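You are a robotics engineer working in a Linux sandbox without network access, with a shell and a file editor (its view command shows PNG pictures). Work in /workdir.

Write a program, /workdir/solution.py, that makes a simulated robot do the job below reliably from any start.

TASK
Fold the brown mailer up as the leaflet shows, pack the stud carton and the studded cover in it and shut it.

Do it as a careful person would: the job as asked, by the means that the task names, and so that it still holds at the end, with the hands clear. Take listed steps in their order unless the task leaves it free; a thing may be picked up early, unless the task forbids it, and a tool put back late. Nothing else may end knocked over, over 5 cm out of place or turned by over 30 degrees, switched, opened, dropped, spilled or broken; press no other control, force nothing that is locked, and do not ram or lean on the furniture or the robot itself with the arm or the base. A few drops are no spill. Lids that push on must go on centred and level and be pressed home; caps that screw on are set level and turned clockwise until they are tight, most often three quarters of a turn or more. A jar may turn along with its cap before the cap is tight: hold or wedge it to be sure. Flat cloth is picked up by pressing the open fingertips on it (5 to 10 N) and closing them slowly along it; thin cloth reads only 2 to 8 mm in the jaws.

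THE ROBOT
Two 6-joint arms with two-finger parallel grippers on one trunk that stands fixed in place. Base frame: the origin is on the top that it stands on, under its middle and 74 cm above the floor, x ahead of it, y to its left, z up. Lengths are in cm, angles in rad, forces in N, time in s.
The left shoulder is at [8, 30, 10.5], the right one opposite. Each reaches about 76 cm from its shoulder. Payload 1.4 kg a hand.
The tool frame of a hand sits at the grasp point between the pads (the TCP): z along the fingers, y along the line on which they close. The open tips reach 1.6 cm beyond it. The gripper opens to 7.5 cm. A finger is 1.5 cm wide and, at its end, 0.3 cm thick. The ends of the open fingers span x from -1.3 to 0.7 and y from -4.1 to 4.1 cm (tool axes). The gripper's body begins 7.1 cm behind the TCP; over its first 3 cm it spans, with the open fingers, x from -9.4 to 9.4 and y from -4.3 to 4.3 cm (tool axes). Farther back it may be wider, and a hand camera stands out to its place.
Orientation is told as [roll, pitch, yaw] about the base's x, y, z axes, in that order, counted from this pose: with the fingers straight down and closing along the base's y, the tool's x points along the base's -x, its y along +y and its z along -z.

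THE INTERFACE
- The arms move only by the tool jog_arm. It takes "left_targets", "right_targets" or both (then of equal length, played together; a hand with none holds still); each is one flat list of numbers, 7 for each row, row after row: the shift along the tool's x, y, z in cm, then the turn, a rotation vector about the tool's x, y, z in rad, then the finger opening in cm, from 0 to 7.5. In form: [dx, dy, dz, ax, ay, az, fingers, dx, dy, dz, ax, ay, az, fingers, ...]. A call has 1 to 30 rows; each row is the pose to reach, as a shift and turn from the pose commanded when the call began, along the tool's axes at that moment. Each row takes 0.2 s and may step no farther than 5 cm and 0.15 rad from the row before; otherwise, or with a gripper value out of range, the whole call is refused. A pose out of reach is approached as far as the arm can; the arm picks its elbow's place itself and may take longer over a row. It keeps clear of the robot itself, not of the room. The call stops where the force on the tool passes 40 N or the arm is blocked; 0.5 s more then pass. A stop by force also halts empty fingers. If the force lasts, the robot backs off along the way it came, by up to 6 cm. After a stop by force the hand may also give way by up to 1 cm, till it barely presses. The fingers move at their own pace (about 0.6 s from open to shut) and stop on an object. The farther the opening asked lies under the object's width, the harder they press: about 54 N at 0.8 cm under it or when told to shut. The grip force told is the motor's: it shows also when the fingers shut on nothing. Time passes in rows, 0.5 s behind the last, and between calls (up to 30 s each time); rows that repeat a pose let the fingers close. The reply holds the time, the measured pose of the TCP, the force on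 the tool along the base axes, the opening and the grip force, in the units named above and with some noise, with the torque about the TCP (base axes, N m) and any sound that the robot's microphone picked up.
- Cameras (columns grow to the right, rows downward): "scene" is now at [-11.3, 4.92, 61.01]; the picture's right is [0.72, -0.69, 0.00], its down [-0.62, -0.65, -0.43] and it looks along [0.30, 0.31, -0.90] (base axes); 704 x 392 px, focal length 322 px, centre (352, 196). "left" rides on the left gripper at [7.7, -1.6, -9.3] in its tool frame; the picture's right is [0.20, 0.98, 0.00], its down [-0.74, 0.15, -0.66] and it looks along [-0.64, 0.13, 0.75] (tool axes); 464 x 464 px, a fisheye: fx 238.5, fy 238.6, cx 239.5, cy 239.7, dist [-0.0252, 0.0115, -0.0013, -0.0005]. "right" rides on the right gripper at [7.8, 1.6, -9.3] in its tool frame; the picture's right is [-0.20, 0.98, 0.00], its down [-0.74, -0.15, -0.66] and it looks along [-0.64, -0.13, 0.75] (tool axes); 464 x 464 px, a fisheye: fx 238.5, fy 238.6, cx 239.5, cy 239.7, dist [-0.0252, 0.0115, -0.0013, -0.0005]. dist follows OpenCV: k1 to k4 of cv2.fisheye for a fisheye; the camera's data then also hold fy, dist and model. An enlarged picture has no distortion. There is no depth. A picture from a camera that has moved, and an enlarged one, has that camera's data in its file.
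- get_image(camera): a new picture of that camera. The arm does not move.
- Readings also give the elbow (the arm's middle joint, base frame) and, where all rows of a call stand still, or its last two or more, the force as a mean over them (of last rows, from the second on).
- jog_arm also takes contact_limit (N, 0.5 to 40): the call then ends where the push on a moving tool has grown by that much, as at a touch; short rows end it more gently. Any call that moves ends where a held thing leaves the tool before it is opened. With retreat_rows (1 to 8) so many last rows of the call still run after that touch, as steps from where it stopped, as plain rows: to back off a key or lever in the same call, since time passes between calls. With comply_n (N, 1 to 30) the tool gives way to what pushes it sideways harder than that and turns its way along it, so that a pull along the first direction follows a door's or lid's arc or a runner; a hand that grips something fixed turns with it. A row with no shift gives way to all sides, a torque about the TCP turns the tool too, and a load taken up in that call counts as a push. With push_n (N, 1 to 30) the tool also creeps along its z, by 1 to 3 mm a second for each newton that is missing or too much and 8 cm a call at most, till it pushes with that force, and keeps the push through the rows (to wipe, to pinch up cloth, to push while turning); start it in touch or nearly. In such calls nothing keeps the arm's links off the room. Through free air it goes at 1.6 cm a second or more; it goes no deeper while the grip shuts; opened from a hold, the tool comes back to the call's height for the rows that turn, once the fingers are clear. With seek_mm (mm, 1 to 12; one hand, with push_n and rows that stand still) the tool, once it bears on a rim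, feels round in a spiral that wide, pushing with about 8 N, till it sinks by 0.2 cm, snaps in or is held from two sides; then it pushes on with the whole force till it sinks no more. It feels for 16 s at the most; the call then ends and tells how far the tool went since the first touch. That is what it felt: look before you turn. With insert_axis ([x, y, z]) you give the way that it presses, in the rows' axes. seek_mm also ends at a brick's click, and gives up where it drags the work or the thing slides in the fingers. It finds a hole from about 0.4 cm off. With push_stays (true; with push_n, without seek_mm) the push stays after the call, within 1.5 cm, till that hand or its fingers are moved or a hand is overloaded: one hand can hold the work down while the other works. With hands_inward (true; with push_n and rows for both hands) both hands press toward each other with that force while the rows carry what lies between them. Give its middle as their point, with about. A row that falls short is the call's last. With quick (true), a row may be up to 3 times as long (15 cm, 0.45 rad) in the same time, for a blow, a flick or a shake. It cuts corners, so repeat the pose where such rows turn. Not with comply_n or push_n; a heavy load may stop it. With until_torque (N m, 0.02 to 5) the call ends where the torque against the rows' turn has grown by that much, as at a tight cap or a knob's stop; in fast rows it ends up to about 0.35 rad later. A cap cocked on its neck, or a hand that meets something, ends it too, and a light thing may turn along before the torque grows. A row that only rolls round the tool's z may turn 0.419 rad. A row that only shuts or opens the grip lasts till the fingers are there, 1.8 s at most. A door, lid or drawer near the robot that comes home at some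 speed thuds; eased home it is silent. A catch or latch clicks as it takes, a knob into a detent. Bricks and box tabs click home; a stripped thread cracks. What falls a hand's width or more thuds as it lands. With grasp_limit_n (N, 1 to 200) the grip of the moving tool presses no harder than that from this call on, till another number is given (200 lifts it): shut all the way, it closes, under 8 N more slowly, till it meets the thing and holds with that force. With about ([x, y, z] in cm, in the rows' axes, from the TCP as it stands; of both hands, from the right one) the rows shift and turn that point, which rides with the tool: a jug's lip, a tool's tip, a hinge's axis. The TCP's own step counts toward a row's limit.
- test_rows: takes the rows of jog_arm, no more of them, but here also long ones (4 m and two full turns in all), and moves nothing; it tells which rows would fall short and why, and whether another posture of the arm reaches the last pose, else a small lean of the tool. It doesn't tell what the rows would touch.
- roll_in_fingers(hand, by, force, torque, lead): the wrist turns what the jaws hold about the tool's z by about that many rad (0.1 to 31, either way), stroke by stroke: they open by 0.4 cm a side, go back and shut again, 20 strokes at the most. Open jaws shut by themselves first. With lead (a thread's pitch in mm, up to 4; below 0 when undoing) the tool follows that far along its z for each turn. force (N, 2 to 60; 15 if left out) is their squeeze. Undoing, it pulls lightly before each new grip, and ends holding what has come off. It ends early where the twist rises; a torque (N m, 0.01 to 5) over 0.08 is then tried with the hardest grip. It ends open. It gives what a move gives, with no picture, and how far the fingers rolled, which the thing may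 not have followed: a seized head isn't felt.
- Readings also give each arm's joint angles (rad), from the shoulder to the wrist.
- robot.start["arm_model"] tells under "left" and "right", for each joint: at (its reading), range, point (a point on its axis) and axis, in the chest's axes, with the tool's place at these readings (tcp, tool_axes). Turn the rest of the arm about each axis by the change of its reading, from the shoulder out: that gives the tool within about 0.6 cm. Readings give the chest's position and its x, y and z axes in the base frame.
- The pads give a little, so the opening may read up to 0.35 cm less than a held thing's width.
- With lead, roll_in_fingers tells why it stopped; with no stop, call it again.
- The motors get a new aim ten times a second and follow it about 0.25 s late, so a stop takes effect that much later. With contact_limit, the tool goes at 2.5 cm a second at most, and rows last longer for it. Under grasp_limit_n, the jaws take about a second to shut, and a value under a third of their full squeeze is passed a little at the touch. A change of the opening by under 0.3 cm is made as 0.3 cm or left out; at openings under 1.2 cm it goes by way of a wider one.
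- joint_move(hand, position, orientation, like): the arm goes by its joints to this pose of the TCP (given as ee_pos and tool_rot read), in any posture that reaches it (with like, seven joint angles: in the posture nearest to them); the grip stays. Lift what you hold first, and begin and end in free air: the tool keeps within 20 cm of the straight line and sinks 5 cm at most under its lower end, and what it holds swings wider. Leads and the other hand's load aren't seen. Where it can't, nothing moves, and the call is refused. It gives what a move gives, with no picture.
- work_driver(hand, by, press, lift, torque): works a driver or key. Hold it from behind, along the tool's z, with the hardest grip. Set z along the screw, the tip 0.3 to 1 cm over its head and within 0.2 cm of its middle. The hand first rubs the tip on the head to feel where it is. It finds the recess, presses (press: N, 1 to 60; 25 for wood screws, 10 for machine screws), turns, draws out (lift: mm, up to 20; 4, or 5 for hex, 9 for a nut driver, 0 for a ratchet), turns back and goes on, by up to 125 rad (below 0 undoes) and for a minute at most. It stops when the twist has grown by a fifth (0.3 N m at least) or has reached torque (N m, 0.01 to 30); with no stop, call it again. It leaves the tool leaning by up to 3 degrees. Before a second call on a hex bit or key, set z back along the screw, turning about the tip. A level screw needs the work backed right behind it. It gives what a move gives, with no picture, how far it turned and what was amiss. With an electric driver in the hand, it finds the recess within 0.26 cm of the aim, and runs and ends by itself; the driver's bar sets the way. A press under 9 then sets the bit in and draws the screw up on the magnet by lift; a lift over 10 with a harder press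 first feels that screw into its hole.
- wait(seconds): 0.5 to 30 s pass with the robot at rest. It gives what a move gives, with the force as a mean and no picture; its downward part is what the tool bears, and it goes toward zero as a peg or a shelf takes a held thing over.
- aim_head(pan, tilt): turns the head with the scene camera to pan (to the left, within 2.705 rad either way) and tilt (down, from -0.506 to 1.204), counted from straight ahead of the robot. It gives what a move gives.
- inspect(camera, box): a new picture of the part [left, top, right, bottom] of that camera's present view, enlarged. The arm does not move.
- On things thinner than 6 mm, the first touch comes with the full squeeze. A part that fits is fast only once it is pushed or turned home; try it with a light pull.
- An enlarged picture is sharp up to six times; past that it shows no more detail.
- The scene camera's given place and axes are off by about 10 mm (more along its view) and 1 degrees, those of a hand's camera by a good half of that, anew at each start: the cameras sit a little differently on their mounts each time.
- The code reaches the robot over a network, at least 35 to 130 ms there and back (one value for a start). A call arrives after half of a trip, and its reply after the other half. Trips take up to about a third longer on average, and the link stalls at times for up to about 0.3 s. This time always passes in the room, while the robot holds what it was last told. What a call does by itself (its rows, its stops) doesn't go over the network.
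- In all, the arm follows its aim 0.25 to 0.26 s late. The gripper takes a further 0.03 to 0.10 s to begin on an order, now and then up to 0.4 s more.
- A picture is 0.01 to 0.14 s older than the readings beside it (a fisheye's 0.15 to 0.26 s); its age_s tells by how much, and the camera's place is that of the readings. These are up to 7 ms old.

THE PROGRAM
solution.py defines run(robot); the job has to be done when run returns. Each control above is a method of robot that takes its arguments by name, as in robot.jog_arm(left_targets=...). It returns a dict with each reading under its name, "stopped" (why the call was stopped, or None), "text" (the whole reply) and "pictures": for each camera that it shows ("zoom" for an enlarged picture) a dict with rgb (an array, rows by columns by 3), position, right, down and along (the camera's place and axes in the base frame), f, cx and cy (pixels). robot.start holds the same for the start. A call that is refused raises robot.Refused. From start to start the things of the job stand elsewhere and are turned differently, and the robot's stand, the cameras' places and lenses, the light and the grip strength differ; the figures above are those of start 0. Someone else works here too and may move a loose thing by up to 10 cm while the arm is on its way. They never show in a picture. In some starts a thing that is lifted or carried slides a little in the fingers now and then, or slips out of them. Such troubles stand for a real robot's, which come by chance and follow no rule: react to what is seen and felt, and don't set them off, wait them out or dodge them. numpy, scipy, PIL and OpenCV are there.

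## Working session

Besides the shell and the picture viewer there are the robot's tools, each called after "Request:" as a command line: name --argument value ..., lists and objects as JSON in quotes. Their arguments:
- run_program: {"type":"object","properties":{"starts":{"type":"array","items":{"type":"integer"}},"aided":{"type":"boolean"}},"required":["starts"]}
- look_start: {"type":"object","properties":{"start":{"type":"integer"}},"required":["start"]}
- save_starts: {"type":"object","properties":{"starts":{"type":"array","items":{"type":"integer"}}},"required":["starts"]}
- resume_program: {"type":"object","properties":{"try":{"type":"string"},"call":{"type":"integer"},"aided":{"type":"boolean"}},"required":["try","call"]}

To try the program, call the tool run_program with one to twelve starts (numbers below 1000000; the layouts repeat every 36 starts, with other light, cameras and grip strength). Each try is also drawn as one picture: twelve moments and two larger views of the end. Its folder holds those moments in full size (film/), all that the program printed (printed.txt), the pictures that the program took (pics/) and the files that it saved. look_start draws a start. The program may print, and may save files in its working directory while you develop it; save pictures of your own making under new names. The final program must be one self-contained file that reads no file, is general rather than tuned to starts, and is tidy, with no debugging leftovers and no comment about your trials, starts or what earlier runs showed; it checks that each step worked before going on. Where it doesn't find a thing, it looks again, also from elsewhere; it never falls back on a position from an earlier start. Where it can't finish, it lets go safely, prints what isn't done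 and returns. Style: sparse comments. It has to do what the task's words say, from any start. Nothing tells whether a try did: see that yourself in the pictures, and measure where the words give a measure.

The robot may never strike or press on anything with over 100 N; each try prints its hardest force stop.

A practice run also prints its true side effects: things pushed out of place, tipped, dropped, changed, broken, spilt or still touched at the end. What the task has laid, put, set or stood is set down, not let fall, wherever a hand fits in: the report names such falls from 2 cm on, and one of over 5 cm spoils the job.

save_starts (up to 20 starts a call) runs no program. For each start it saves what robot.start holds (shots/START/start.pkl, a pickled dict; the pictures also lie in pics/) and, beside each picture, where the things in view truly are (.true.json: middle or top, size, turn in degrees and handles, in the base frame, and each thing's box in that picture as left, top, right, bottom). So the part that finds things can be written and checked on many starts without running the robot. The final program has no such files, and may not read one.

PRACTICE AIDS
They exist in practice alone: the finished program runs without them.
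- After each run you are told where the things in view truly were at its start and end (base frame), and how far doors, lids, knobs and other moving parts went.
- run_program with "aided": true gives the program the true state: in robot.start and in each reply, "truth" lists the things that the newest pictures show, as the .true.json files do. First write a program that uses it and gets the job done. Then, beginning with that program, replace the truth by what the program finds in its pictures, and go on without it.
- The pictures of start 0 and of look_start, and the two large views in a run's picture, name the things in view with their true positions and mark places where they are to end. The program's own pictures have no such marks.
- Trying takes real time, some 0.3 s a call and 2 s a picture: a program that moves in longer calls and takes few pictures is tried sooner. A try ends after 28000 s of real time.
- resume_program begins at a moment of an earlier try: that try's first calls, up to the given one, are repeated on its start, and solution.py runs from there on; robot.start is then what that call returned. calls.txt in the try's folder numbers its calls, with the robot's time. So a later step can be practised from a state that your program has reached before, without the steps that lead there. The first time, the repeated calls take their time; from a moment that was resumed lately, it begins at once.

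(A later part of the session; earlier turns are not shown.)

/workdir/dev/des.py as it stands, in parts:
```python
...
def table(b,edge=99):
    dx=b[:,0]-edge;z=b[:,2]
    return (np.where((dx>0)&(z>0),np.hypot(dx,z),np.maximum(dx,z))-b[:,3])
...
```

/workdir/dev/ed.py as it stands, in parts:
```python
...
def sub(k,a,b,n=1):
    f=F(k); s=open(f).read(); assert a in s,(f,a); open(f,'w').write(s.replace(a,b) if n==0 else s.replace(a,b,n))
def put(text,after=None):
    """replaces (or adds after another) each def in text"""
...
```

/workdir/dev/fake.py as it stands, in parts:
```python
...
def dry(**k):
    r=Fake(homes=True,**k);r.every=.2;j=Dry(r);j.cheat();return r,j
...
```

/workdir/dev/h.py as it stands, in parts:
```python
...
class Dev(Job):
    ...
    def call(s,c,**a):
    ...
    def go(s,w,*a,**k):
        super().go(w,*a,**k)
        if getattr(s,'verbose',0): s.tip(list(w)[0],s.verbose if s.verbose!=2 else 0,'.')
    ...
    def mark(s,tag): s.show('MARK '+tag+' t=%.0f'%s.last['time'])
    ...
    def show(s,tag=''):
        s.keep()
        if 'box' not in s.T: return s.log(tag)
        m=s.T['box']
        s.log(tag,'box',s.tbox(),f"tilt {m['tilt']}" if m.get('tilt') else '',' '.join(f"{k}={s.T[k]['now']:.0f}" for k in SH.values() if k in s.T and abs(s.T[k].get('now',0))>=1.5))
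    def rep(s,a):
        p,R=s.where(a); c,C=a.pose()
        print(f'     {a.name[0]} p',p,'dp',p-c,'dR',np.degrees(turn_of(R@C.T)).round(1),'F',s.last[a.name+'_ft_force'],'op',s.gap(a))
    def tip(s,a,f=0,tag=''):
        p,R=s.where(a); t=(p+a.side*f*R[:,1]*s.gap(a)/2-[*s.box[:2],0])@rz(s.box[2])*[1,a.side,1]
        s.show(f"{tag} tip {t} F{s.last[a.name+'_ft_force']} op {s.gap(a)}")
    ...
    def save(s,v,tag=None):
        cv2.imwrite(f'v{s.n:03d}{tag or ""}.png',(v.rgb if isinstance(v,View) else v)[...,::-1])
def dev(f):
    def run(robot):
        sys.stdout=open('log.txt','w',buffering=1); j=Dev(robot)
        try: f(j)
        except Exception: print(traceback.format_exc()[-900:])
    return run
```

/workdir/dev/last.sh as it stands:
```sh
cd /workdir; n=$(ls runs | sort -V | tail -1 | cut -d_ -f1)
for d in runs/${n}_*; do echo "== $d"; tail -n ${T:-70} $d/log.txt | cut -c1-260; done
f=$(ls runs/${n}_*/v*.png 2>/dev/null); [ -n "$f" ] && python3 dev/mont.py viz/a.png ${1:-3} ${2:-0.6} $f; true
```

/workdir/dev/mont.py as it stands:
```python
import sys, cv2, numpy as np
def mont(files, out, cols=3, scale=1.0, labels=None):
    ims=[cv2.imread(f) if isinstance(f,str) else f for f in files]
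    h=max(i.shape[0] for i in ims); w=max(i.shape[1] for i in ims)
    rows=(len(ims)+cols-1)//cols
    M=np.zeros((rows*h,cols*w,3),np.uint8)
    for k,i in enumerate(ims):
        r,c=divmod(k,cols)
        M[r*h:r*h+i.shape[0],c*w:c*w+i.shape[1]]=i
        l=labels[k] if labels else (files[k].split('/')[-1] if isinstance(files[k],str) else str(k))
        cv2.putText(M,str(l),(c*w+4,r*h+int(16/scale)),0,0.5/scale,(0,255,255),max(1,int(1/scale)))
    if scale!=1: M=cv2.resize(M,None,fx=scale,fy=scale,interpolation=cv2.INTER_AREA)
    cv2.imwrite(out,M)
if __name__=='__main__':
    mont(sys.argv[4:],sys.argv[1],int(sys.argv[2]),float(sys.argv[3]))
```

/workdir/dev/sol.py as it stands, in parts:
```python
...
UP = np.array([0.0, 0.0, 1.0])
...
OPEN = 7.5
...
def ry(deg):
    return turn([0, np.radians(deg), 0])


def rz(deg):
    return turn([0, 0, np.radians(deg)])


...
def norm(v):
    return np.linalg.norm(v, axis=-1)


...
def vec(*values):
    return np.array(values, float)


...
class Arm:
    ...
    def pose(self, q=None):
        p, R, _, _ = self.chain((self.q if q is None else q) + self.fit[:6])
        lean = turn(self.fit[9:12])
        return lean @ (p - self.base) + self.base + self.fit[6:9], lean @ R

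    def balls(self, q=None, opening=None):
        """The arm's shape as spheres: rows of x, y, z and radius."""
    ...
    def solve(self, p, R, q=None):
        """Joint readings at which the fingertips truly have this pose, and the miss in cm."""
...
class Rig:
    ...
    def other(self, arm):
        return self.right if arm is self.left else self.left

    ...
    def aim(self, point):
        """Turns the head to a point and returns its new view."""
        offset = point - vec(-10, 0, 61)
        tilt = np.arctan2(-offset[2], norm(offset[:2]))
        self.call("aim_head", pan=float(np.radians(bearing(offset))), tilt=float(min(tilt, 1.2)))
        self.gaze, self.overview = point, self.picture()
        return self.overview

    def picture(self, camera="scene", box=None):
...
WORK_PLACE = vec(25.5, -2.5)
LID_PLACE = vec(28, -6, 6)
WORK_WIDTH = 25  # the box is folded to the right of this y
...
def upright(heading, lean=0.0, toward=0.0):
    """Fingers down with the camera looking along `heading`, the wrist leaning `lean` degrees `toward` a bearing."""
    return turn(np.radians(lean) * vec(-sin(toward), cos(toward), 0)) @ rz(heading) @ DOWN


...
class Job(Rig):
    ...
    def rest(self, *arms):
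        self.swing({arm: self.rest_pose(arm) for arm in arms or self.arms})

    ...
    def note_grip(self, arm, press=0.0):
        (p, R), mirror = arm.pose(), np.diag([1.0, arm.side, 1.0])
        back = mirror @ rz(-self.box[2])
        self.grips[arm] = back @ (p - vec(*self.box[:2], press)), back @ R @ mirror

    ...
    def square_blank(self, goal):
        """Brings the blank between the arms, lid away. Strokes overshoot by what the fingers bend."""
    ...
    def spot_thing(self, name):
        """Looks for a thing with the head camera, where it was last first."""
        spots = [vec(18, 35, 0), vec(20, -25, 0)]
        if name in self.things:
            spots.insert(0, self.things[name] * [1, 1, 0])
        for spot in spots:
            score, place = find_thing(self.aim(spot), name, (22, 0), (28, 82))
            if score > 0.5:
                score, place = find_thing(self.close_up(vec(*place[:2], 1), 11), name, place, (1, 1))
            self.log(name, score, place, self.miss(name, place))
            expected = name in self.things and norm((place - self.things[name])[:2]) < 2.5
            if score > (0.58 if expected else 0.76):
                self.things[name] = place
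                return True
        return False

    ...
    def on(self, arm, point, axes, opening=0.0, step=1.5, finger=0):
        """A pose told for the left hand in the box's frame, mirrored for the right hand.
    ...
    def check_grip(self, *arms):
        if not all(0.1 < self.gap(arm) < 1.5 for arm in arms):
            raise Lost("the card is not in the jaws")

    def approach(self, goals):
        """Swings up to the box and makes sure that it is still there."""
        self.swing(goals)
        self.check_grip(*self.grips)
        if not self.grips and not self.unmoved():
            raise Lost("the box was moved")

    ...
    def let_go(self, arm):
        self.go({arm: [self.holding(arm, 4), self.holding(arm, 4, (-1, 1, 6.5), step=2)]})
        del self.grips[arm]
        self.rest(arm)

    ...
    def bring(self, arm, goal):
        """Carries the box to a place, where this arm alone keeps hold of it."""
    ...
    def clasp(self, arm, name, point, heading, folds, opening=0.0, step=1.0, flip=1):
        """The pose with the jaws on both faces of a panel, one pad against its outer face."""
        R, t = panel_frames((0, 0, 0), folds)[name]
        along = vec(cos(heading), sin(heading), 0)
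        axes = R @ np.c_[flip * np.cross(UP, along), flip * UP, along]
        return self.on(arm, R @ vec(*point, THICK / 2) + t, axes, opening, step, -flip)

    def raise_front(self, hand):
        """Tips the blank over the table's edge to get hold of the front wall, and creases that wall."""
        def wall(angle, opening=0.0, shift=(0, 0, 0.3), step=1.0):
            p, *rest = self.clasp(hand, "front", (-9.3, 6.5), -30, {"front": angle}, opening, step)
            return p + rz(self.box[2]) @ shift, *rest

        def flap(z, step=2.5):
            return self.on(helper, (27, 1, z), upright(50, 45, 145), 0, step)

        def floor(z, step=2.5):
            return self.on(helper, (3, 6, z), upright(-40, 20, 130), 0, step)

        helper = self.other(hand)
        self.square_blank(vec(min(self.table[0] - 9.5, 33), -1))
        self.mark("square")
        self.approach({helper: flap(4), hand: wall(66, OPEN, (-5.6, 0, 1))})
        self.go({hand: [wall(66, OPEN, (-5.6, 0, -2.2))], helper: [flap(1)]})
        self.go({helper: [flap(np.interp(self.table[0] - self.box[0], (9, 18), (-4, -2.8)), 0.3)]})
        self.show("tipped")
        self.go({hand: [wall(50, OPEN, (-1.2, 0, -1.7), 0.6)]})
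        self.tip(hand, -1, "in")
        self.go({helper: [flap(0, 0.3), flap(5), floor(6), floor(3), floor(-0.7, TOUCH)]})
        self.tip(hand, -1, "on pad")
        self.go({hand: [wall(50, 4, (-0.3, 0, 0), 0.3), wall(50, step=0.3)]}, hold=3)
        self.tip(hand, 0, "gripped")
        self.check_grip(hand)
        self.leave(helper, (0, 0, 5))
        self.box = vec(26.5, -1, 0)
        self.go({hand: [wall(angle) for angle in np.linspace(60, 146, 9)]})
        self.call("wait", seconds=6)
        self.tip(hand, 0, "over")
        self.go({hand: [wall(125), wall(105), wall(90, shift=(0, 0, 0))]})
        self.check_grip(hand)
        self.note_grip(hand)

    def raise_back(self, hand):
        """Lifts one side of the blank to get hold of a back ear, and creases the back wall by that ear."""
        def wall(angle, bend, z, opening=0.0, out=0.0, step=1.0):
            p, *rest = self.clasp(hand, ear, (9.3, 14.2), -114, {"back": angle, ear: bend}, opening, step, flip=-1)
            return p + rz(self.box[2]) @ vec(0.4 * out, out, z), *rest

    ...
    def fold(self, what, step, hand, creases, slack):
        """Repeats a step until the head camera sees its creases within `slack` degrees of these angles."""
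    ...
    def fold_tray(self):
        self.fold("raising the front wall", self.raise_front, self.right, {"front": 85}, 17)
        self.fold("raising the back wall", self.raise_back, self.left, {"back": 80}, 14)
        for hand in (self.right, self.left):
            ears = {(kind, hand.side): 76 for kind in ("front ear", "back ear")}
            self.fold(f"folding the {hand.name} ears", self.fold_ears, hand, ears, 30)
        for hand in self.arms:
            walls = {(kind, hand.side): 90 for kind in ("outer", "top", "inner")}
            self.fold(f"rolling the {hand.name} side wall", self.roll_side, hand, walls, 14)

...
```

Request:
resume_program --try "064_start4" --call 186 --aided true

```text
start 4: the program ran to its end; ended at 322 s after 11 calls; force stops 0; side effects: spares box front is still touched; picture: runs/066_start4/film.png
truly, at the start (base frame, cm): brown mailer middle [22.8, 8.7, 0.2], turned 63.0 degrees; stud carton middle [27.4, 37.9, 1.0], turned -33.0 degrees; brown mailer inside top [22.4, 8.9, 0.3], turned 63.0 degrees; studded cover middle [10.5, 47.9, 0.9], turned 165.0 degrees; brown mailer right inner wall middle [32.2, 27.0, 0.2], turned to 0.0 degrees (shut 90.0, open 0.0); brown mailer right wall top middle [30.7, 24.1, 0.2], turned to 0.0 degrees (shut 90.0, open 0.0); brown mailer right outer wall middle [29.1, 21.1, 0.2], turned to 0.0 degrees (shut 90.0, open 0.0); brown mailer right front ear middle [36.9, 16.3, 0.2], turned to -0.0 degrees (shut 90.0, open 0.0); brown mailer right back ear middle [20.7, 24.6, 0.2], turned to 0.0 degrees (shut 90.0, open 0.0); brown mailer front wall middle [31.0, 4.5, 0.2], turned to 0.0 degrees (shut 90.0, open 0.0); brown mailer left front ear middle [24.8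, -7.2, 0.2], turned to -0.0 degrees (shut 90.0, open 0.0); brown mailer right lid wing middle [11.9, 27.7, 0.2], turned to 0.0 degrees (shut 90.0, open 0.0); brown mailer back wall middle [14.6, 12.9, 0.2], turned to -0.0 degrees (shut 90.0, open 0.0); brown mailer left inner wall middle [13.4, -9.7, 0.2], turned to 0.0 degrees (shut 90.0, open 0.0); brown mailer left wall top middle [14.9, -6.7, 0.2], turned to 0.0 degrees (shut 90.0, open 0.0); brown mailer left outer wall middle [16.5, -3.7, 0.2], turned to 0.0 degrees (shut 90.0, open 0.0)
truly, at the end (base frame, cm): brown mailer middle [30.7, -1.3, 1.1], turned -90.0 degrees; stud carton middle [27.4, 37.9, 1.0], turned -33.0 degrees; brown mailer inside top [31.2, -1.3, 1.2], turned -90.0 degrees; studded cover middle [10.5, 47.9, 0.9], turned 165.0 degrees; brown mailer right front ear middle [22.1, -14.4, 3.6], turned to 0.6 degrees (shut 90.0, open 0.0); brown mailer front wall middle [22.1, -1.2, 3.6], turned to 25.5 degrees (shut 90.0, open 0.0); brown mailer tuck flap middle [57.4, -1.5, -2.8], turned to 0.0 degrees (shut 90.0, open 0.0); brown mailer lid middle [48.8, -1.4, -1.5], turned to -0.9 degrees (shut 90.0, open 0.0); brown mailer right outer wall middle [30.6, -15.2, 1.2], turned to -0.2 degrees (shut 90.0, open 0.0); brown mailer left lid wing middle [49.0, 10.6, -1.5], turned to 0.1 degrees (shut 90.0, open 0.0); brown mailer right wall top middle [30.6, -18.6, 1.1], turned to 0.4 degrees (shut 90.0, open 0.0); brown mailer back wall middle [39.9, -1.3, -0.1], turned to -0.2 degrees (shut 90.0, open 0.0); brown mailer right lid wing middle [48.8, -13.4, -1.4], turned to 0.4 degrees (shut 90.0, open 0.0); brown mailer right inner wall middle [30.6, -21.9, 1.2], turned to 0.0 degrees (shut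 90.0, open 0.0); brown mailer left back ear middle [39.8, 11.9, -0.1], turned to 0.2 degrees (shut 90.0, open 0.0); brown mailer right back ear middle [39.6, -14.6, 0.0], turned to 0.9 degrees (shut 90.0, open 0.0)
truly, parts that move: brown mailer right inner wall turns from 90 (shut) to 0 (open) degrees: 0 at the start, 0 to 0 on the way, 0 at the end; brown mailer right wall top turns from 90 (shut) to 0 (open) degrees: 0 at the start, 0 to 0.4 on the way, 0.4 at the end; brown mailer right outer wall turns from 90 (shut) to 0 (open) degrees: 0 at the start, -0.2 to 0 on the way, -0.2 at the end; brown mailer right front ear turns from 90 (shut) to 0 (open) degrees: -0 at the start, -0 to 0.6 on the way, 0.6 at the end; brown mailer right back ear turns from 90 (shut) to 0 (open) degrees: 0 at the start, 0 to 0.9 on the way, 0.9 at the end; brown mailer front wall turns from 90 (shut) to 0 (open) degrees: 0 at the start, 0 to 25.5 on the way, 25.5 at the end; brown mailer left front ear turns from 90 (shut) to 0 (open) degrees: -0 at the start, -0 to 0.1 on the way, 0.1 at the end; brown mailer right lid wing turns from 90 (shut) to 0 (open) degrees: 0 at the start, 0 to 0.4 on the way, 0.4 at the end
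```

```bash
cd /workdir; sh dev/last.sh 3 0.8
```

```text
== runs/066_start4
[187] deeper tip [-8.18  6.72  0.5 ] F[0.2, -0.6, 1.6] op 7.51 box [29.  -1.2  0. ] tilt 13 
     {'FW': [20.0, -1.2, 4.2], 'lFE': [19.7, 12.1, 0.2], 'rFE': [20.1, -14.4, 4.2], 'BW': [38.0, -1.2, 0.2]}
[188] off tip [-8.19  6.74  0.45] F[0.0, -1.2, 2.3] op 7.51 box [29.  -1.2  0. ] tilt 11 
     {'FW': [20.0, -1.2, 3.8], 'lFE': [20.1, 12.1, 3.8], 'rFE': [20.1, -14.4, 3.8], 'BW': [38.0, -1.2, 0.2]}
[190] 6 tip [-8.14  6.72  0.5 ] F[1.2, -0.3, 2.8] op 5.99 box [30.3 -1.1  0. ] tilt 9 
     {'FW': [21.2, -1.2, 2.8], 'lFE': [20.1, 12.1, 3.8], 'rFE': [21.4, -14.4, 2.8], 'BW': [39.4, -1.1, -0.1]}
[191] 4.5 tip [-8.07  6.8   0.43] F[1.5, -0.6, 0.9] op 4.5 box [30.8 -1.1  1. ] tilt 8 
     {'FW': [21.7, -1.3, 2.4], 'lFE': [20.1, 12.1, 3.8], 'rFE': [22.0, -14.5, 2.4], 'BW': [39.9, -1.0, -0.1]}
[192] 3.3 tip [-8.12  6.71  0.51] F[0.9, -0.7, 1.9] op 3.29 box [30.9 -1.1  1. ] tilt 8 
     {'FW': [21.8, -1.3, 2.3], 'lFE': [20.1, 12.1, 3.8], 'rFE': [22.1, -14.5, 2.3], 'BW': [40.0, -1.0, -0.1]}
[194] 2.2 tip [-7.94  6.81  0.84] F[1.1, 1.7, 0.0] op 2.23 box [31.  -1.1  1. ] tilt 8 FW=4
     {'FW': [21.9, -1.3, 2.5], 'lFE': [20.1, 12.1, 3.8], 'rFE': [22.3, -14.5, 2.5], 'BW': [40.1, -1.0, -0.2]}
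[195] 1.2 tip [-7.48  6.58  2.27] F[0.5, -0.5, -0.4] op 1.24 box [31.1 -1.2  0. ] tilt 8 FW=15
     {'FW': [22.3, -1.2, 3.2], 'lFE': [20.1, 12.1, 3.8], 'rFE': [22.5, -14.5, 3.1], 'BW': [40.3, -1.1, -0.2]}
[196] 0 tip [-7.45  6.54  3.18] F[1.6, 0.6, -0.4] op 0.63 box [30.7 -1.3  0. ] tilt 8 FW=26
     {'FW': [22.1, -1.2, 3.6], 'lFE': [20.1, 12.1, 3.8], 'rFE': [22.1, -14.4, 3.6], 'BW': [39.9, -1.3, -0.1]}
Traceback (most recent call last):
  File "/workdir/dev/h.py", line 109, in run
    try: f(j)
         ~^^^
  File "solution.py", line 16, in main
    j.go({hand: [wall(angle) for angle in np.linspace(60, 146, 9)]}); st('over')
    ~~~~^^^^^^^^^^^^^^^^^^^^^^^^^^^^^^^^^^^^^^^^^^^^^^^^^^^^^^^^^^^^
  File "/workdir/dev/h.py", line 66, in go
    super().go(w,*a,**k)
    ~~~~~~~~~~^^^^^^^^^^
  File "/workdir/dev/sol.py", line 256, in go
    rows[arm] += zip(arm.line(q, goal, count), np.linspace(opening, goal[2], count + 1)[1:])
                     ~~~~~~~~^^^^^^^^^^^^^^^^
  File "/workdir/dev/sol.py", line 176, in line
    raise Failed(f"the {self.name} arm cannot reach {np.round(goal[0], 1)}")
sol.Failed: the right arm cannot reach [25.4 -7.6  2.2]
```

```bash
cd /workdir; cat > solution.py <<'E'
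import sys; sys.path.insert(0,'/workdir/dev')
from h import *
def main(j):
    self=j; helper,hand=j.arms
    def wall(angle, opening=0.0, shift=(0, 0, 0), step=1.0):
        p, *rest = self.clasp(hand, "front", (-8.6, 6.5), -30, {"front": angle}, opening, step)
        return p + rz(self.box[2]) @ shift, *rest
    def flap(z, step=2.5): return self.on(helper, (27, 1, z), upright(50, 45, 145), 0, step)
    def st(t):
        j.tip(hand,-1,t); print('    ',{k:j.T[k]['centre'] for k in ('FW','rFE','BW') if k in j.T}); j.rep(hand)
    j.go({hand:[wall(42,OPEN,(-.5,0,-1.1),.5)]}); st('deeper')
    j.go({hand:[wall(42,3,(-.5,0,-1.1),.5)]},hold=1); st('3')
    j.go({hand:[wall(42,1.8,(-.5,0,-.8),.5)]},hold=1); st('1.8')
    j.go({helper:[flap(0,.6),flap(5)],hand:[wall(42,0,(-.5,0,0),.5)]},hold=2); st('off'); j.save(j.picture('right'))
    j.rest(helper)
    self.box = vec(26.5, -1, 0)
    for a in (np.linspace(60, 90, 3),np.linspace(100, 146, 5)):
        j.go({hand: [wall(angle) for angle in a]}); st('over')
    j.call("wait", seconds=6); st('w')
    self.go({hand: [wall(125), wall(105), wall(90)]}); st('90')
    j.note_grip(hand); j.folds['front']=85; j.let_go(hand); st('free')
run=dev(main)
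E
```

```text
(no output)
```

Request:
resume_program --try "064_start4" --call 186 --aided true

```text
start 4: the program ran to its end; ended at 343 s after 12 calls; force stops 0; side effects: none; picture: runs/067_start4/film.png
truly, at the start (base frame, cm): brown mailer middle [22.8, 8.7, 0.2], turned 63.0 degrees; stud carton middle [27.4, 37.9, 1.0], turned -33.0 degrees; brown mailer inside top [22.4, 8.9, 0.3], turned 63.0 degrees; studded cover middle [10.5, 47.9, 0.9], turned 165.0 degrees; brown mailer right inner wall middle [32.2, 27.0, 0.2], turned to 0.0 degrees (shut 90.0, open 0.0); brown mailer right wall top middle [30.7, 24.1, 0.2], turned to 0.0 degrees (shut 90.0, open 0.0); brown mailer right outer wall middle [29.1, 21.1, 0.2], turned to 0.0 degrees (shut 90.0, open 0.0); brown mailer right front ear middle [36.9, 16.3, 0.2], turned to -0.0 degrees (shut 90.0, open 0.0); brown mailer right back ear middle [20.7, 24.6, 0.2], turned to 0.0 degrees (shut 90.0, open 0.0); brown mailer front wall middle [31.0, 4.5, 0.2], turned to 0.0 degrees (shut 90.0, open 0.0); brown mailer left front ear middle [24.8, -7.2, 0.2], turned to -0.0 degrees (shut 90.0, open 0.0); brown mailer right lid wing middle [11.9, 27.7, 0.2], turned to 0.0 degrees (shut 90.0, open 0.0); brown mailer back wall middle [14.6, 12.9, 0.2], turned to -0.0 degrees (shut 90.0, open 0.0); brown mailer left inner wall middle [13.4, -9.7, 0.2], turned to 0.0 degrees (shut 90.0, open 0.0); brown mailer left wall top middle [14.9, -6.7, 0.2], turned to 0.0 degrees (shut 90.0, open 0.0); brown mailer left outer wall middle [16.5, -3.7, 0.2], turned to 0.0 degrees (shut 90.0, open 0.0)
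truly, at the end (base frame, cm): brown mailer middle [26.8, -0.9, 0.7], turned -90.0 degrees; stud carton middle [27.4, 37.9, 1.0], turned -33.0 degrees; brown mailer inside top [27.3, -0.9, 0.8], turned -90.0 degrees; studded cover middle [10.5, 47.9, 0.9], turned 165.0 degrees; brown mailer right inner wall middle [26.8, -21.6, 0.8], turned to 0.0 degrees (shut 90.0, open 0.0); brown mailer left inner wall middle [26.9, 19.7, 0.7], turned to -0.0 degrees (shut 90.0, open 0.0); brown mailer right wall top middle [26.8, -18.2, 0.8], turned to 0.4 degrees (shut 90.0, open 0.0); brown mailer left wall top middle [26.9, 16.3, 0.7], turned to 0.3 degrees (shut 90.0, open 0.0); brown mailer right outer wall middle [26.8, -14.8, 0.7], turned to 0.6 degrees (shut 90.0, open 0.0); brown mailer right front ear middle [19.9, -14.2, 4.1], turned to -1.4 degrees (shut 90.0, open 0.0); brown mailer left front ear middle [20.1, 12.3, 4.1], turned to 0.1 degrees (shut 90.0, open 0.0); brown mailer left outer wall middle [26.9, 13.0, 0.7], turned to -0.0 degrees (shut 90.0, open 0.0); brown mailer right back ear middle [35.8, -14.2, 0.2], turned to 1.3 degrees (shut 90.0, open 0.0); brown mailer left back ear middle [35.9, 12.3, 0.2], turned to 0.2 degrees (shut 90.0, open 0.0); brown mailer right lid wing middle [45.1, -13.0, 0.1], turned to 0.4 degrees (shut 90.0, open 0.0); brown mailer left lid wing middle [45.2, 10.9, 0.1], turned to 0.1 degrees (shut 90.0, open 0.0)
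truly, parts that move: brown mailer right inner wall turns from 90 (shut) to 0 (open) degrees: 0 at the start, 0 to 0 on the way, 0 at the end; brown mailer right wall top turns from 90 (shut) to 0 (open) degrees: 0 at the start, 0 to 0.4 on the way, 0.4 at the end; brown mailer right outer wall turns from 90 (shut) to 0 (open) degrees: 0 at the start, -0.2 to 2.1 on the way, 0.6 at the end; brown mailer right front ear turns from 90 (shut) to 0 (open) degrees: -0 at the start, -2.2 to 0.6 on the way, -1.4 at the end; brown mailer right back ear turns from 90 (shut) to 0 (open) degrees: 0 at the start, 0 to 1.8 on the way, 1.3 at the end; brown mailer front wall turns from 90 (shut) to 0 (open) degrees: 0 at the start, 0 to 121.5 on the way, 70.3 at the end; brown mailer left front ear turns from 90 (shut) to 0 (open) degrees: -0 at the start, -0 to 0.1 on the way, 0.1 at the end; brown mailer right lid wing turns from 90 (shut) to 0 (open) degrees: 0 at the start, 0 to 0.4 on the way, 0.4 at the end
```

```bash
cd /workdir; sh dev/last.sh 3 0.8
```

```text
== runs/067_start4
[187] deeper tip [-8.52  6.7   0.45] F[0.6, -0.3, 2.2] op 7.51 box [29.  -1.2  0. ] tilt 13 
     {'FW': [20.0, -1.2, 4.2], 'rFE': [20.1, -14.4, 4.2], 'BW': [38.0, -1.2, 0.2]}
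     r p [22.92 -7.82  3.24] dp [-0.04 -0.18 -0.24] dR [-0.7  0.2 -0.3] F [0.6, -0.3, 2.2] op 7.51
[188] 3 tip [-8.33  6.72  0.66] F[1.5, -0.3, 2.8] op 3.01 box [28.9 -1.2  0. ] tilt 10 FW=2 LID=-2
     {'FW': [19.8, -1.1, 3.5], 'rFE': [19.9, -14.3, 3.5], 'BW': [37.9, -1.2, 0.2]}
     r p [21.59 -7.86  1.79] dp [ 0.13 -0.21 -0.02] dR [-0.5 -0.7 -0.6] F [1.5, -0.3, 2.8] op 3.01
[189] 1.8 tip [-7.82  6.74  1.38] F[1.6, 0.9, 3.3] op 1.78 box [28.7 -1.2 -1. ] tilt 9 FW=14 LID=-4
     {'FW': [19.8, -1.1, 3.9], 'rFE': [19.7, -14.3, 3.9], 'BW': [37.7, -1.4, 0.2]}
     r p [21.67 -7.88  2.07] dp [ 0.62 -0.23  0.41] dR [-0.5 -2.  -0.7] F [1.6, 0.9, 3.3] op 1.78
[190] off tip [-7.85  6.76  2.37] F[2.1, -0.5, 0.0] op 0.23 box [27.7 -1.4 -1. ] tilt 9 FW=29 BW=2 LID=-2
     {'FW': [19.2, -1.2, 4.3], 'rFE': [19.0, -14.4, 4.3], 'BW': [36.8, -1.6, 0.3]}
     r p [21.14 -7.9   2.46] dp [ 0.69 -0.26  0.67] dR [-0.1 -2.7 -1. ] F [2.1, -0.5, 0.0] op 0.23
[193] over tip [-5.61  6.29  2.81] F[-3.3, -1.3, -0.3] op 0.22 box [27.3 -0.7 -1. ] tilt 9 FW=78 BW=3
     {'FW': [21.1, -0.6, 5.8], 'rFE': [20.9, -13.8, 5.6], 'BW': [36.4, -0.8, 0.4]}
     r p [21.   -7.29  2.82] dp [0.65 0.21 0.22] dR [ 0.4 -1.8 -0.1] F [-3.3, -1.3, -0.3] op 0.22
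[194] over tip [-3.2   6.03  4.92] F[-0.9, 0.7, 19.2] op 0.29 box [29.1 -0.3  0. ] tilt 19 FW=118 BW=18 rBE=2
     {'FW': [25.5, -0.4, 6.5], 'rFE': [25.5, -13.6, 6.2], 'BW': [38.0, -0.2, 0.4]}
     r p [23.39 -7.03  4.8 ] dp [1.01 0.47 3.28] dR [ 1.7 -3.9  0.8] F [-0.9, 0.7, 19.2] op 0.29
[195] w tip [-3.2   5.85  4.59] F[1.3, -0.2, 16.3] op 0.25 box [29.2 -0.2  0. ] tilt 18 FW=122 BW=17 rFE=-2 rBE=2 rOW=2
     {'FW': [25.6, -0.3, 6.2], 'rFE': [25.4, -13.5, 5.8], 'BW': [38.1, -0.2, 0.5]}
     r p [23.38 -6.84  4.49] dp [1.   0.66 2.97] dR [ 2.1 -3.   0.2] F [1.3, -0.2, 16.3] op 0.25
[196] 90 tip [-6.06  6.39  2.42] F[3.2, 1.6, 0.7] op 0.2 box [26.8 -0.9  0. ] tilt 8 FW=81 BW=7
     {'FW': [20.7, -0.8, 5.1], 'rFE': [20.5, -14.1, 5.0], 'BW': [36.0, -1.0, 0.2]}
     r p [20.54 -7.39  2.42] dp [ 0.19  0.11 -0.18] dR [-0.  -0.2  0.1] F [3.2, 1.6, 0.7] op 0.2
[198] free tip [ 0.86 41.41 13.03] F[-3.4, 3.2, -3.1] op 7.51 box [26.8 -0.9  0. ] tilt 5 FW=70 BW=5
     {'FW': [20.0, -0.9, 4.2], 'rFE': [19.9, -14.2, 4.1], 'BW': [36.0, -1.0, 0.2]}
     r p [ 26.09 -45.94  13.05] dp [0.09 0.06 0.05] dR [-0.3  0.1  0.2] F [-3.4, 3.2, -3.1] op 7.51
```

```bash
cd /workdir; cat > /tmp/e.py <<'E'
import sys; sys.path.insert(0,'/workdir/dev')
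from ed import *
put('''
    def raise_front(self, hand):
        """Tips the blank over the table's edge to get hold of the front wall, and stands that wall up."""
        def wall(angle, opening=0.0, shift=(0, 0, 0), step=1.0):
            p, *rest = self.clasp(hand, "front", (-8.6, 6.5), -30, {"front": angle}, opening, step)
            return p + rz(self.box[2]) @ shift, *rest

        def flap(z, step=2.5):
            return self.on(helper, (27, 1, z), upright(50, 45, 145), 0, step)

        helper = self.other(hand)
        self.square_blank(vec(min(0.6 * self.table[0] + 4.5, 33), -1))
        dip = np.interp(self.table[0] - self.box[0], (9, 18), (4, 2.8)) * (1 - self.folds.get("front", 0) / 45)
        self.mark("square")
        self.approach({helper: flap(4), hand: wall(66, OPEN, (-5.9, 0, 1.6))})
        self.go({hand: [wall(66, OPEN, (-5.9, 0, -1.55))], helper: [flap(1)]})
        self.go({helper: [flap(-dip, 0.3)]})
        self.show("tipped")
        self.go({hand: [wall(50, OPEN, (-1.7, 0, -1.1), 0.6), wall(42, OPEN, (-0.7, 0, -1), 0.5)]})
        self.tip(hand, -1, "in")
        self.go({hand: [wall(42, 3, (-0.7, 0, -1), 0.5), wall(42, 1.8, (-0.7, 0, -0.7), 0.5)]}, hold=1)
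        self.go({hand: [wall(42, 0, (-0.7, 0, 0), 0.5)], helper: [flap(0, 0.6), flap(5)]}, hold=2)
        self.tip(hand, 0, "gripped")
        self.check_grip(hand)
        self.rest(helper)
        self.box = FRONT_PLACE
        self.go({hand: [wall(angle) for angle in np.linspace(55, 140, 8)]})
        self.call("wait", seconds=6)
        self.tip(hand, 0, "over")
        self.go({hand: [wall(120), wall(100), wall(80, shift=(0, 0, -1))]})
        self.note_grip(hand)
        self.folds["front"] = 70
        self.let_go(hand)

    def crease_front(self, hand):
        """Bends the front wall far over, so that it springs back upright."""
        def wall(angle):
            (point, axes), crease = self.grips[hand], vec(-6.15, 0, 0)
            return self.on(hand, crease + ry(angle - 90) @ (point - crease) + 0.2 * UP, ry(angle - 90) @ axes, 0, 1)

        self.bring(hand, FRONT_PLACE)
        self.box = FRONT_PLACE
        self.go({hand: [wall(angle) for angle in (105, 120, 135, 148)]})
        self.call("wait", seconds=6)
        self.tip(hand, 0, "over")
        self.go({hand: [wall(angle) for angle in (125, 105, 90)]})
        self.check_grip(hand)
''')
sub('40','LID_PLACE =','FRONT_PLACE = vec(26, -1, 0)\nLID_PLACE =')
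sub('70','''{"front": 85}, 17)
''','''{"front": 72}, 22)
        self.fold("creasing the front wall", self.crease_front, self.right, {"front": 88}, 30)
''')
sub('45','else 0.76)','else 0.68)')
E
python3 /tmp/e.py; cat > solution.py <<'E'
import sys; sys.path.insert(0,'/workdir/dev')
from h import *
def main(j):
    self=j; j.snap=lambda *a,**k:None
    self.fold("raising the front wall", self.raise_front, self.right, {"front": 72}, 22)
    self.fold("creasing the front wall", self.crease_front, self.right, {"front": 88}, 30)
    self.fold("raising the back wall", self.raise_back, self.left, {"back": 80}, 14)
    j.mark('end')
run=dev(main)
E
for e in 35 38.2 49; do python3 - <<E
import sys; sys.path[:0]=['/workdir/dev','/workdir']
from fake import *
os.chdir('/tmp')
x=min(.6*$e+4.5,33)
r,j=dry(box=(x,-1,0),edge=$e+.5)
j.table=vec($e,40); j.aim(vec(30,0,0))
j.fold("raising the front wall", j.raise_front, j.right, {"front": 72}, 22)
j.fold("creasing the front wall", j.crease_front, j.right, {"front": 88}, 30)
E
done 2>&1 | cut -c1-170
```

```text
[2] t=0.2 begin raising the front wall box [25.5 -1.   0. ]  
[2] t=0.2 square box [25.5 -1.   0. ]  
[5] LOOK 0.003 err [-0.03 -0.02 -0.02] moved [-0.03 -0.02 -0.02] FW=1/-0 BW=0/-0 LID=-0/-0 FLAP=-0/-0 0.6s
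[7] t=14.4 tipped box [25.8 -0.9 -0.3] tilt 12 
        hits l.f0/FLAP:1.4 r.f1/FW:1.4
[8] t=16.7 in tip [-8.67  6.51  0.78] F[0, 0, 0] op 7.5 box [25.9 -1.  -0.3] tilt 15 
        hits r.f1/FW:1.1 l.f0/FLAP:1.1
   [9] TIGHT arms 18.3 trunk -1.4
   [10] TIGHT arms 21.8 trunk -1.8
[10] t=21.5 gripped tip [-8.48  6.62  1.97] F[0, 0, 0] op 0.28 box [24.3 -1.  -0.6] tilt 4 FW=37 BW=4
        hits l.f0/FLAP:3.8 r.f1/floor:2.4 r.f1/FW:5.8 r.f0/FW:1.6 r.f0'/FW:3.1 r.f0''/FW:3.5 r.f1'/FW:3.7 r.f1''/FW:3.8
   [11] TIGHT arms 26.5 trunk -1.8
   [12] TIGHT arms 29.3 trunk -0.8
[13] t=37.1 over tip [-4.15  6.44  1.92] F[0, 0, 0] op 0.28 box [26.9 -0.7  0.4] tilt 4 FW=136 BW=4 lFE=-4 rFE=-4
        hits r.f0/FW:2.1 r.f0'/FW:3.0 r.f0''/FW:3.6 r.f1/FW:2.6 r.f1'/FW:4.6 r.f1''/FW:3.8
[17] LOOK 0.006 err [ 0.02 -0.04  0.  ] moved [-0.18  0.16 -0.1 ] FW=72/80 BW=-1/-0 LID=1/-0 FLAP=0/-0 1.2s
[17] t=46.4 begin creasing the front wall box [25.8 -0.8 -0.1]  FW=80
        hits r.f0/FW:2.0 r.f0'/FW:2.6 r.f0''/FW:3.0 r.f1/FW:2.7 r.f1'/FW:4.1 r.f1''/FW:3.6
[19] LOOK 0.004 err [ 0.04 -0.06  0.06] moved [ 0.03 -0.03  0.06] FW=72/80 BW=-1/-0 LID=1/-0 FLAP=-0/-0 0.6s
[20] t=54.0 held tip [-6.15  6.52  3.31] F[0, 0, 0] op 0.26 box [25.8 -0.8 -0.1]  FW=90
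        hits r.f0/FW:4.0 r.f1/FW:4.0
[22] LOOK 0.003 err [ 0.09 -0.03  0.11] moved [0.19 0.17 0.21] FW=90/90 BW=-1/-0 LID=1/-0 FLAP=-0/-0 0.6s
[24] t=64.0 over tip [-3.3   6.17  2.7 ] F[0, 0, 0] op 0.3 box [26.6 -1.  -0.4] tilt 4 FW=141 BW=4 lFE=-11 rFE=-11
        hits r.f0/FW:18.6 r.f1/FW:12.6 r.f0'/FW:3.7
[26] LOOK 0.004 err [ 0.21 -0.03  0.16] moved [ 0.01 -0.43 -0.04] FW=89/89 BW=-2/-0 LID=1/-0 FLAP=0/-0 1.4s
[2] t=0.2 begin raising the front wall box [27.4 -1.   0. ]  
[2] t=0.2 square box [27.4 -1.   0. ]  
[5] LOOK 0.003 err [ 0.03 -0.02 -0.02] moved [ 0.03 -0.02 -0.02] FW=0/0 BW=-0/-0 LID=0/-0 FLAP=-0/-0 0.7s
[7] t=14.0 tipped box [27.8 -0.9 -0.5] tilt 11 
        hits l.f0/FLAP:1.8 r.f1/FW:1.5
[8] t=16.3 in tip [-8.67  6.51  0.78] F[0, 0, 0] op 7.5 box [27.9 -0.9 -0.4] tilt 15 
        hits r.f1/FW:1.2 l.f0/FLAP:1.5 r.f1/floor:0.7
   [10] TIGHT arms 21.8 trunk -0.3
[10] t=21.1 gripped tip [-8.52  6.64  1.91] F[0, 0, 0] op 0.29 box [26.2 -1.  -0.5] tilt 4 FW=38 BW=4
        hits l.f0/FLAP:4.0 r.f1/floor:2.4 r.f1/FW:5.5 r.f0/FW:1.7 r.f0'/FW:1.7 r.f0''/FW:1.7 r.f1'/FW:1.5 r.f1''/FW:1.1
   [11] TIGHT arms 26.3 trunk -0.3
[13] t=36.7 over tip [-4.14  6.44  1.92] F[0, 0, 0] op 0.28 box [26.8 -0.8  0.4] tilt 4 FW=136 BW=4 lFE=-4 rFE=-4
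        hits r.f0/FW:2.4 r.f0'/FW:3.1 r.f0''/FW:3.5 r.f1/FW:2.9 r.f1'/FW:4.5 r.f1''/FW:3.7
[17] LOOK 0.004 err [0.03 0.04 0.06] moved [-0.17  0.14 -0.04] FW=72/80 BW=-0/-0 LID=0/-0 FLAP=0/-0 1.2s
[17] t=46.0 begin creasing the front wall box [25.8 -0.9 -0.1]  FW=80
        hits r.f0/FW:2.0 r.f0'/FW:2.6 r.f0''/FW:2.9 r.f1/FW:2.6 r.f1'/FW:4.1 r.f1''/FW:3.8
[19] LOOK 0.003 err [0.06 0.02 0.06] moved [ 0.03 -0.02 -0.  ] FW=72/80 BW=-0/-0 LID=0/-0 FLAP=-1/-0 0.6s
[20] t=53.6 held tip [-6.12  6.5   3.31] F[0, 0, 0] op 0.26 box [25.9 -0.8 -0.1]  FW=90
        hits r.f0/FW:12.0 r.f1/FW:7.6
[22] LOOK 0.002 err [ 0.06 -0.09  0.13] moved [0.16 0.21 0.13] FW=90/90 BW=-1/-0 LID=0/-0 FLAP=0/-0 0.6s
[22] FAILED ,*a,**k)
    ~~~~~~~~~~^^^^^^^^^^
  File "/workdir/dev/sol.py", line 256, in go
    rows[arm] += zip(arm.line(q, goal, count), np.linspace(opening, goal[2], count + 1)[1:])
                     ~~~~~~~~^^^^^^^^^^^^^^^^
  File "/workdir/dev/sol.py", line 176, in line
    raise Failed(f"the {self.name} arm cannot reach {np.round(goal[0], 1)}")
sol.Failed: the right arm cannot reach [22.4 -7.7  2. ]

[26] LOOK 0.005 err [ 0.    0.05 -0.02] moved [ 0.1  -0.15 -0.22] FW=72/80 BW=-1/-0 LID=1/-0 FLAP=-0/-0 1.3s
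[2] t=0.2 begin raising the front wall box [33. -1.  0.]  
[2] t=0.2 square box [33. -1.  0.]  
[5] LOOK 0.002 err [ 0.01 -0.04  0.06] moved [ 0.01 -0.04  0.06] FW=0/0 BW=-0/0 LID=-0/-0 FLAP=0/-0 0.6s
[7] t=13.8 tipped box [33.3 -0.9 -0.4] tilt 8 
        hits l.f0/FLAP:2.7 r.f1/FW:1.1
[8] t=16.1 in tip [-8.65  6.49  0.81] F[0, 0, 0] op 7.5 box [33.8 -0.9 -0.3] tilt 17 
        hits r.f1/FW:1.4 l.f0/FLAP:2.3 r.f1/floor:0.8
[10] t=20.7 gripped tip [-8.64  6.61  1.81] F[0, 0, 0] op 0.28 box [31.6 -1.1 -0.3] tilt 3 FW=39 BW=3
        hits r.f1/floor:1.8 l.f0/FLAP:4.6 r.f0/FW:1.7 r.f1/FW:3.7 r.f0'/FW:3.0 r.f0''/FW:3.5 r.f1'/FW:3.7 r.f1''/FW:3.6
[13] t=37.1 over tip [-4.15  6.43  1.92] F[0, 0, 0] op 0.28 box [26.8 -0.9  0.4] tilt 4 FW=136 BW=4 lFE=-4 rFE=-4
        hits r.f0/FW:2.8 r.f0'/FW:3.1 r.f0''/FW:3.4 r.f1/FW:2.7 r.f1'/FW:3.8 r.f1''/FW:3.6
[17] LOOK 0.004 err [ 0.03 -0.05  0.06] moved [-0.17  0.05 -0.04] FW=72/80 BW=-0/-0 LID=0/-0 FLAP=0/-0 1.3s
[17] t=46.4 begin creasing the front wall box [25.8 -0.9 -0.1]  FW=80
        hits r.f0/FW:2.0 r.f0'/FW:2.7 r.f0''/FW:2.9 r.f1/FW:2.7 r.f1'/FW:3.8 r.f1''/FW:3.8
[19] LOOK 0.003 err [ 0.08 -0.07  0.07] moved [ 0.05 -0.02  0.01] FW=72/80 BW=-1/-0 LID=0/-0 FLAP=0/-0 0.7s
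[20] t=54.0 held tip [-6.14  6.47  3.3 ] F[0, 0, 0] op 0.27 box [25.9 -0.9 -0.1]  FW=90
        hits r.f0/FW:10.7 r.f1/FW:8.4
[22] LOOK 0.002 err [ 0.07 -0.08  0.07] moved [0.07 0.12 0.07] FW=90/90 BW=-1/0 LID=1/-0 FLAP=-0/-0 0.7s
[22] FAILED ,*a,**k)
    ~~~~~~~~~~^^^^^^^^^^
  File "/workdir/dev/sol.py", line 256, in go
    rows[arm] += zip(arm.line(q, goal, count), np.linspace(opening, goal[2], count + 1)[1:])
                     ~~~~~~~~^^^^^^^^^^^^^^^^
  File "/workdir/dev/sol.py", line 176, in line
    raise Failed(f"the {self.name} arm cannot reach {np.round(goal[0], 1)}")
sol.Failed: the right arm cannot reach [22.4 -7.6  1.9]

[26] LOOK 0.006 err [0.02 0.02 0.03] moved [ 0.12 -0.08 -0.07] FW=73/80 BW=-1/0 LID=1/-0 FLAP=-1/-0 1.3s
```

```bash
cd /workdir; python3 - <<E 2>&1 | cut -c1-200
import sys; sys.path[:0]=['/workdir/dev','/workdir']
from fake import *
os.chdir('/tmp')
r,j=dry(box=(25.5,-1,0),edge=36)
hand=j.right
def wall(angle, opening=0.0, shift=(0, 0, 0), h=-30):
    p, *rest = j.clasp(hand, "front", (-8.6, 6.5), h, {"front": angle}, opening, 1)
    return p + rz(j.box[2]) @ shift, *rest
def info(pose):
    q,m=hand.solve(*pose[:2]); b=hand.balls(q,pose[2]); t=norm(b[:,:2])-b[:,3]-4.8; i=t.argmin()
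    own=np.vstack([b[36:43], [[*hand.base[:2], 3, 4.5]]]); H=np.vstack([b[:36],b[-7:]])
    return 'miss %.2f lim %.0f trunk %.1f z%.0f own %.1f leaf %.1f'%(m,np.degrees(np.abs(q-hand.limits).min()),t[i],b[i,2],(cdist(H[:,:3],own[:,:3])-own[:,3]-H[:,3:]).min(),(b[:,0]+7+.3*b[:,2]-b[:,3]).min())
for x in (24.5,25.5,27.4):
  for y in (-1,-3,-5,-7):
    j.box=vec(x,y,0); print(x,y,info(wall(66,OPEN,(-5.9,0,-1.55))),'|',info(wall(42,0,(-.7,0,0))))
for pl in [(26,-1,0),(24,-1,0),(26,-1,-8),(26,-1,8),(26,-4,0),(26,2,0),(25,-3,-8)]:
    j.box=vec(*pl); (point, axes), crease = FRONT_GRIP, vec(-6.15, 0, 0)
    print(pl,[info(j.on(hand, crease + ry(a - 90) @ (point - crease) + 0.2 * UP, ry(a - 90) @ axes, 0, 1))[:17] for a in (135,148)],info(wall(140))[:17])
E
```

```text
24.5 -1 miss 0.01 lim 22 trunk 0.3 z11 own 3.0 leaf 12.5 | miss 0.00 lim 14 trunk -2.3 z18 own 3.5 leaf 9.6
24.5 -3 miss 0.00 lim 19 trunk 1.5 z11 own 1.5 leaf 12.6 | miss 0.00 lim 11 trunk -0.4 z18 own 1.8 leaf 9.4
24.5 -5 miss 0.00 lim 17 trunk 3.0 z11 own 0.2 leaf 12.6 | miss 0.00 lim 9 trunk 1.5 z18 own 0.1 leaf 9.1
24.5 -7 miss 0.00 lim 15 trunk 4.7 z11 own -0.6 leaf 12.6 | miss 0.00 lim 7 trunk 3.4 z17 own -1.3 leaf 8.7
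25.5 -1 miss 0.01 lim 22 trunk 1.1 z11 own 3.5 leaf 12.6 | miss 0.00 lim 13 trunk -1.8 z19 own 4.0 leaf 10.6
25.5 -3 miss 0.00 lim 19 trunk 2.2 z11 own 2.1 leaf 12.7 | miss 0.00 lim 10 trunk -0.0 z18 own 2.3 leaf 10.6
25.5 -5 miss 0.00 lim 16 trunk 3.6 z11 own 0.9 leaf 12.7 | miss 0.00 lim 7 trunk 1.8 z18 own 0.7 leaf 10.6
25.5 -7 miss 0.00 lim 15 trunk 5.2 z11 own 0.1 leaf 11.9 | miss 0.00 lim 5 trunk 3.7 z18 own -0.5 leaf 10.5
27.4 -1 miss 0.00 lim 22 trunk 2.9 z11 own 4.6 leaf 12.9 | miss 0.00 lim 12 trunk -0.3 z19 own 4.9 leaf 12.3
27.4 -3 miss 0.00 lim 19 trunk 3.8 z11 own 3.3 leaf 12.9 | miss 0.00 lim 8 trunk 1.4 z19 own 3.4 leaf 12.3
27.4 -5 miss 0.00 lim 17 trunk 5.0 z11 own 2.2 leaf 12.0 | miss 0.00 lim 5 trunk 3.1 z19 own 2.1 leaf 12.3
27.4 -7 miss 0.00 lim 15 trunk 6.4 z11 own 1.6 leaf 9.7 | miss 0.01 lim 3 trunk 4.9 z19 own 1.0 leaf 12.2
(26, -1, 0) ['miss 0.00 lim 11 ', 'miss 1.94 lim 0 t'] miss 0.00 lim 12 
(24, -1, 0) ['miss 0.00 lim 14 ', 'miss 0.00 lim 0 t'] miss 0.00 lim 16 
(26, -1, -8) ['miss 0.00 lim 20 ', 'miss 0.00 lim 6 t'] miss 0.00 lim 23 
(26, -1, 8) ['miss 0.00 lim 2 t', 'miss 7.42 lim 0 t'] miss 0.00 lim 2 t
(26, -4, 0) ['miss 0.00 lim 9 t', 'miss 2.47 lim 0 t'] miss 0.00 lim 9 t
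(26, 2, 0) ['miss 0.00 lim 12 ', 'miss 1.50 lim 0 t'] miss 0.00 lim 14 
(25, -3, -8) ['miss 0.00 lim 20 ', 'miss 0.00 lim 7 t'] miss 0.00 lim 22 
```

```bash
cd /workdir; cat > /tmp/e.py <<'E'
import sys; sys.path.insert(0,'/workdir/dev')
from ed import *
sub('40','FRONT_PLACE = vec(26, -1, 0)','FRONT_PLACE = vec(25, -2, -8)')
sub('50','+ 4.5, 33), -1))','+ 4.5, 33), -2.3))')
E
python3 /tmp/e.py; grep -a 'carton\|cover' runs/064_start6/log.txt | head -20; ls runs/064_start6/pics | tail -22; grep -a -B3 -A8 STOP runs/064_start12/log.txt | cut -c1-220; grep -a -B3 -A3 STOP runs/064_start33/log.txt | cut -c1-260
```

```text
[41] carton 0.43404504656791687 [  0.9   54.44 180.  ] err -5.7 44.0 -9
[43] carton 0.47832101583480835 [7.52 5.62 9.  ] err 0.9 -4.8 0
[47] carton 0.4444165825843811 [-0.96 54.44  0.  ] err -7.6 44.0 -9
[49] carton 0.4796966016292572 [7.28 5.54 9.  ] err 0.7 -4.9 0
[53] carton 0.4387689232826233 [ -0.32  54.36 180.  ] err -6.9 44.0 -9
[55] carton 0.4791349470615387 [7.52 5.62 9.  ] err 0.9 -4.8 0
[59] carton 0.42576321959495544 [ 8.1  54.36  0.  ] err 1.5 44.0 -9
[61] carton 0.47494810819625854 [7.6  5.62 9.  ] err 1.0 -4.8 0
sol.Failed: the carton was not found
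043_right.json
043_right.png
047_scene.json
047_scene.png
048_zoom.json
048_zoom.png
050_scene.json
050_scene.png
052_scene.json
052_scene.png
056_scene.json
056_scene.png
058_scene.json
058_scene.png
063_scene.json
063_scene.png
065_scene.json
065_scene.png
070_scene.json
070_scene.png
072_scene.json
072_scene.png
[117]     [ 24.89  -2.26 -77.57] [ 24.5  -1.8 -85. ] [-1.06  1.37 -0.78] [ 0.74 -2.07 -0.81] 5.4 6.4
[118]     [ 25.11  -2.35 -63.29] [ 24.8  -2.4 -72. ] [-1.34  1.51 -0.78] [ 0.87 -2.02 -0.81] 5.2 5.0
[119]     [ 25.32  -2.43 -49.  ] [ 25.3  -3.  -63. ] [-1.85  1.6  -0.78] [ 1.36 -1.56 -0.81] 6.2 7.6
   [120] STOP stopped in row 4 (left hand): the force on the tool passed its limit at 40 N (the readings are from after the stop); the commanded pose is now the measured one
^^^^^^^^^^^^^^^^^^^^^^
  File "/workdir/dev/sol.py", line 846, in drag
    self.go({arm: [at(arm, place, lead[arm])] for arm in touches})
    ~~~~~~~^^^^^^^^^^^^^^^^^^^^^^^^^^^^^^^^^^^^^^^^^^^^^^^^^^^^^^^
  File "/workdir/dev/h.py", line 66, in go
    super().go(w,*a,**k)
    ~~~~~~~~~~^^^^^^^^^^
  File "/workdir/dev/sol.py", line 257, in go
[302] in tip [-9.51  6.66  0.72] F[2.0, 1.7, -0.2] op 7.44 box [34.2 -1.5  2. ] tilt 12 
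[304] on pad tip [-9.63  6.84  0.57] F[1.0, 0.7, 0.5] op 7.46 box [34.7 -1.8  4. ] tilt 5 FW=5 BW=4
[305] gripped tip [-8.25  7.27  2.37] F[1.2, 0.6, -0.2] op 0.81 box [36.2 -2.1  9. ] tilt 5 FW=11
   [308] STOP stopped in row 23 (right hand): the held thing left the tool; the commanded pose is now the measured one
[310] over tip [-3.45  6.48  2.27] F[-3.0, -0.1, 0.8] op 0.0 box [32.9 -0.9  4. ]  FW=22
[311] FAILED Traceback (most recent call last):
  File "/workdir/dev/sol.py", line 1382, in fold
--
[443] propped tip [6.64 8.56 7.78] F[2.8, -1.9, 0.0] op 0.0 box [ 25.5 -10.1 -13. ]  FW=83 BW=82 lFE=82 lBE=82 rBE=75 lOW=56 lWT=51 lIW=62
[444] backed tip [0.07 8.89 5.55] F[-2.3, 2.1, 6.1] op 4.62 box [ 25.8 -10.8 -14. ]  FW=81 BW=86 lFE=87 lBE=114 rBE=75 lOW=78 lWT=43 lIW=70
[445] low tip [1.37 7.4  5.41] F[-4.9, 0.7, 12.8] op 2.62 box [ 26.7 -11.4 -15. ]  FW=81 BW=92 lFE=89 lBE=129 rBE=74 lOW=88 lWT=25 lIW=89 lWG=-4
   [446] STOP stopped in row 2 (left hand): the force on the tool passed its limit at 40 N (the readings are from after the stop); the commanded pose is now the measured one
[446] FAILED kdir/dev/h.py", line 64, in play
    return super().play(rows,*a,**k)
           ~~~~~~~~~~~~^^^^^^^^^^^^^
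```

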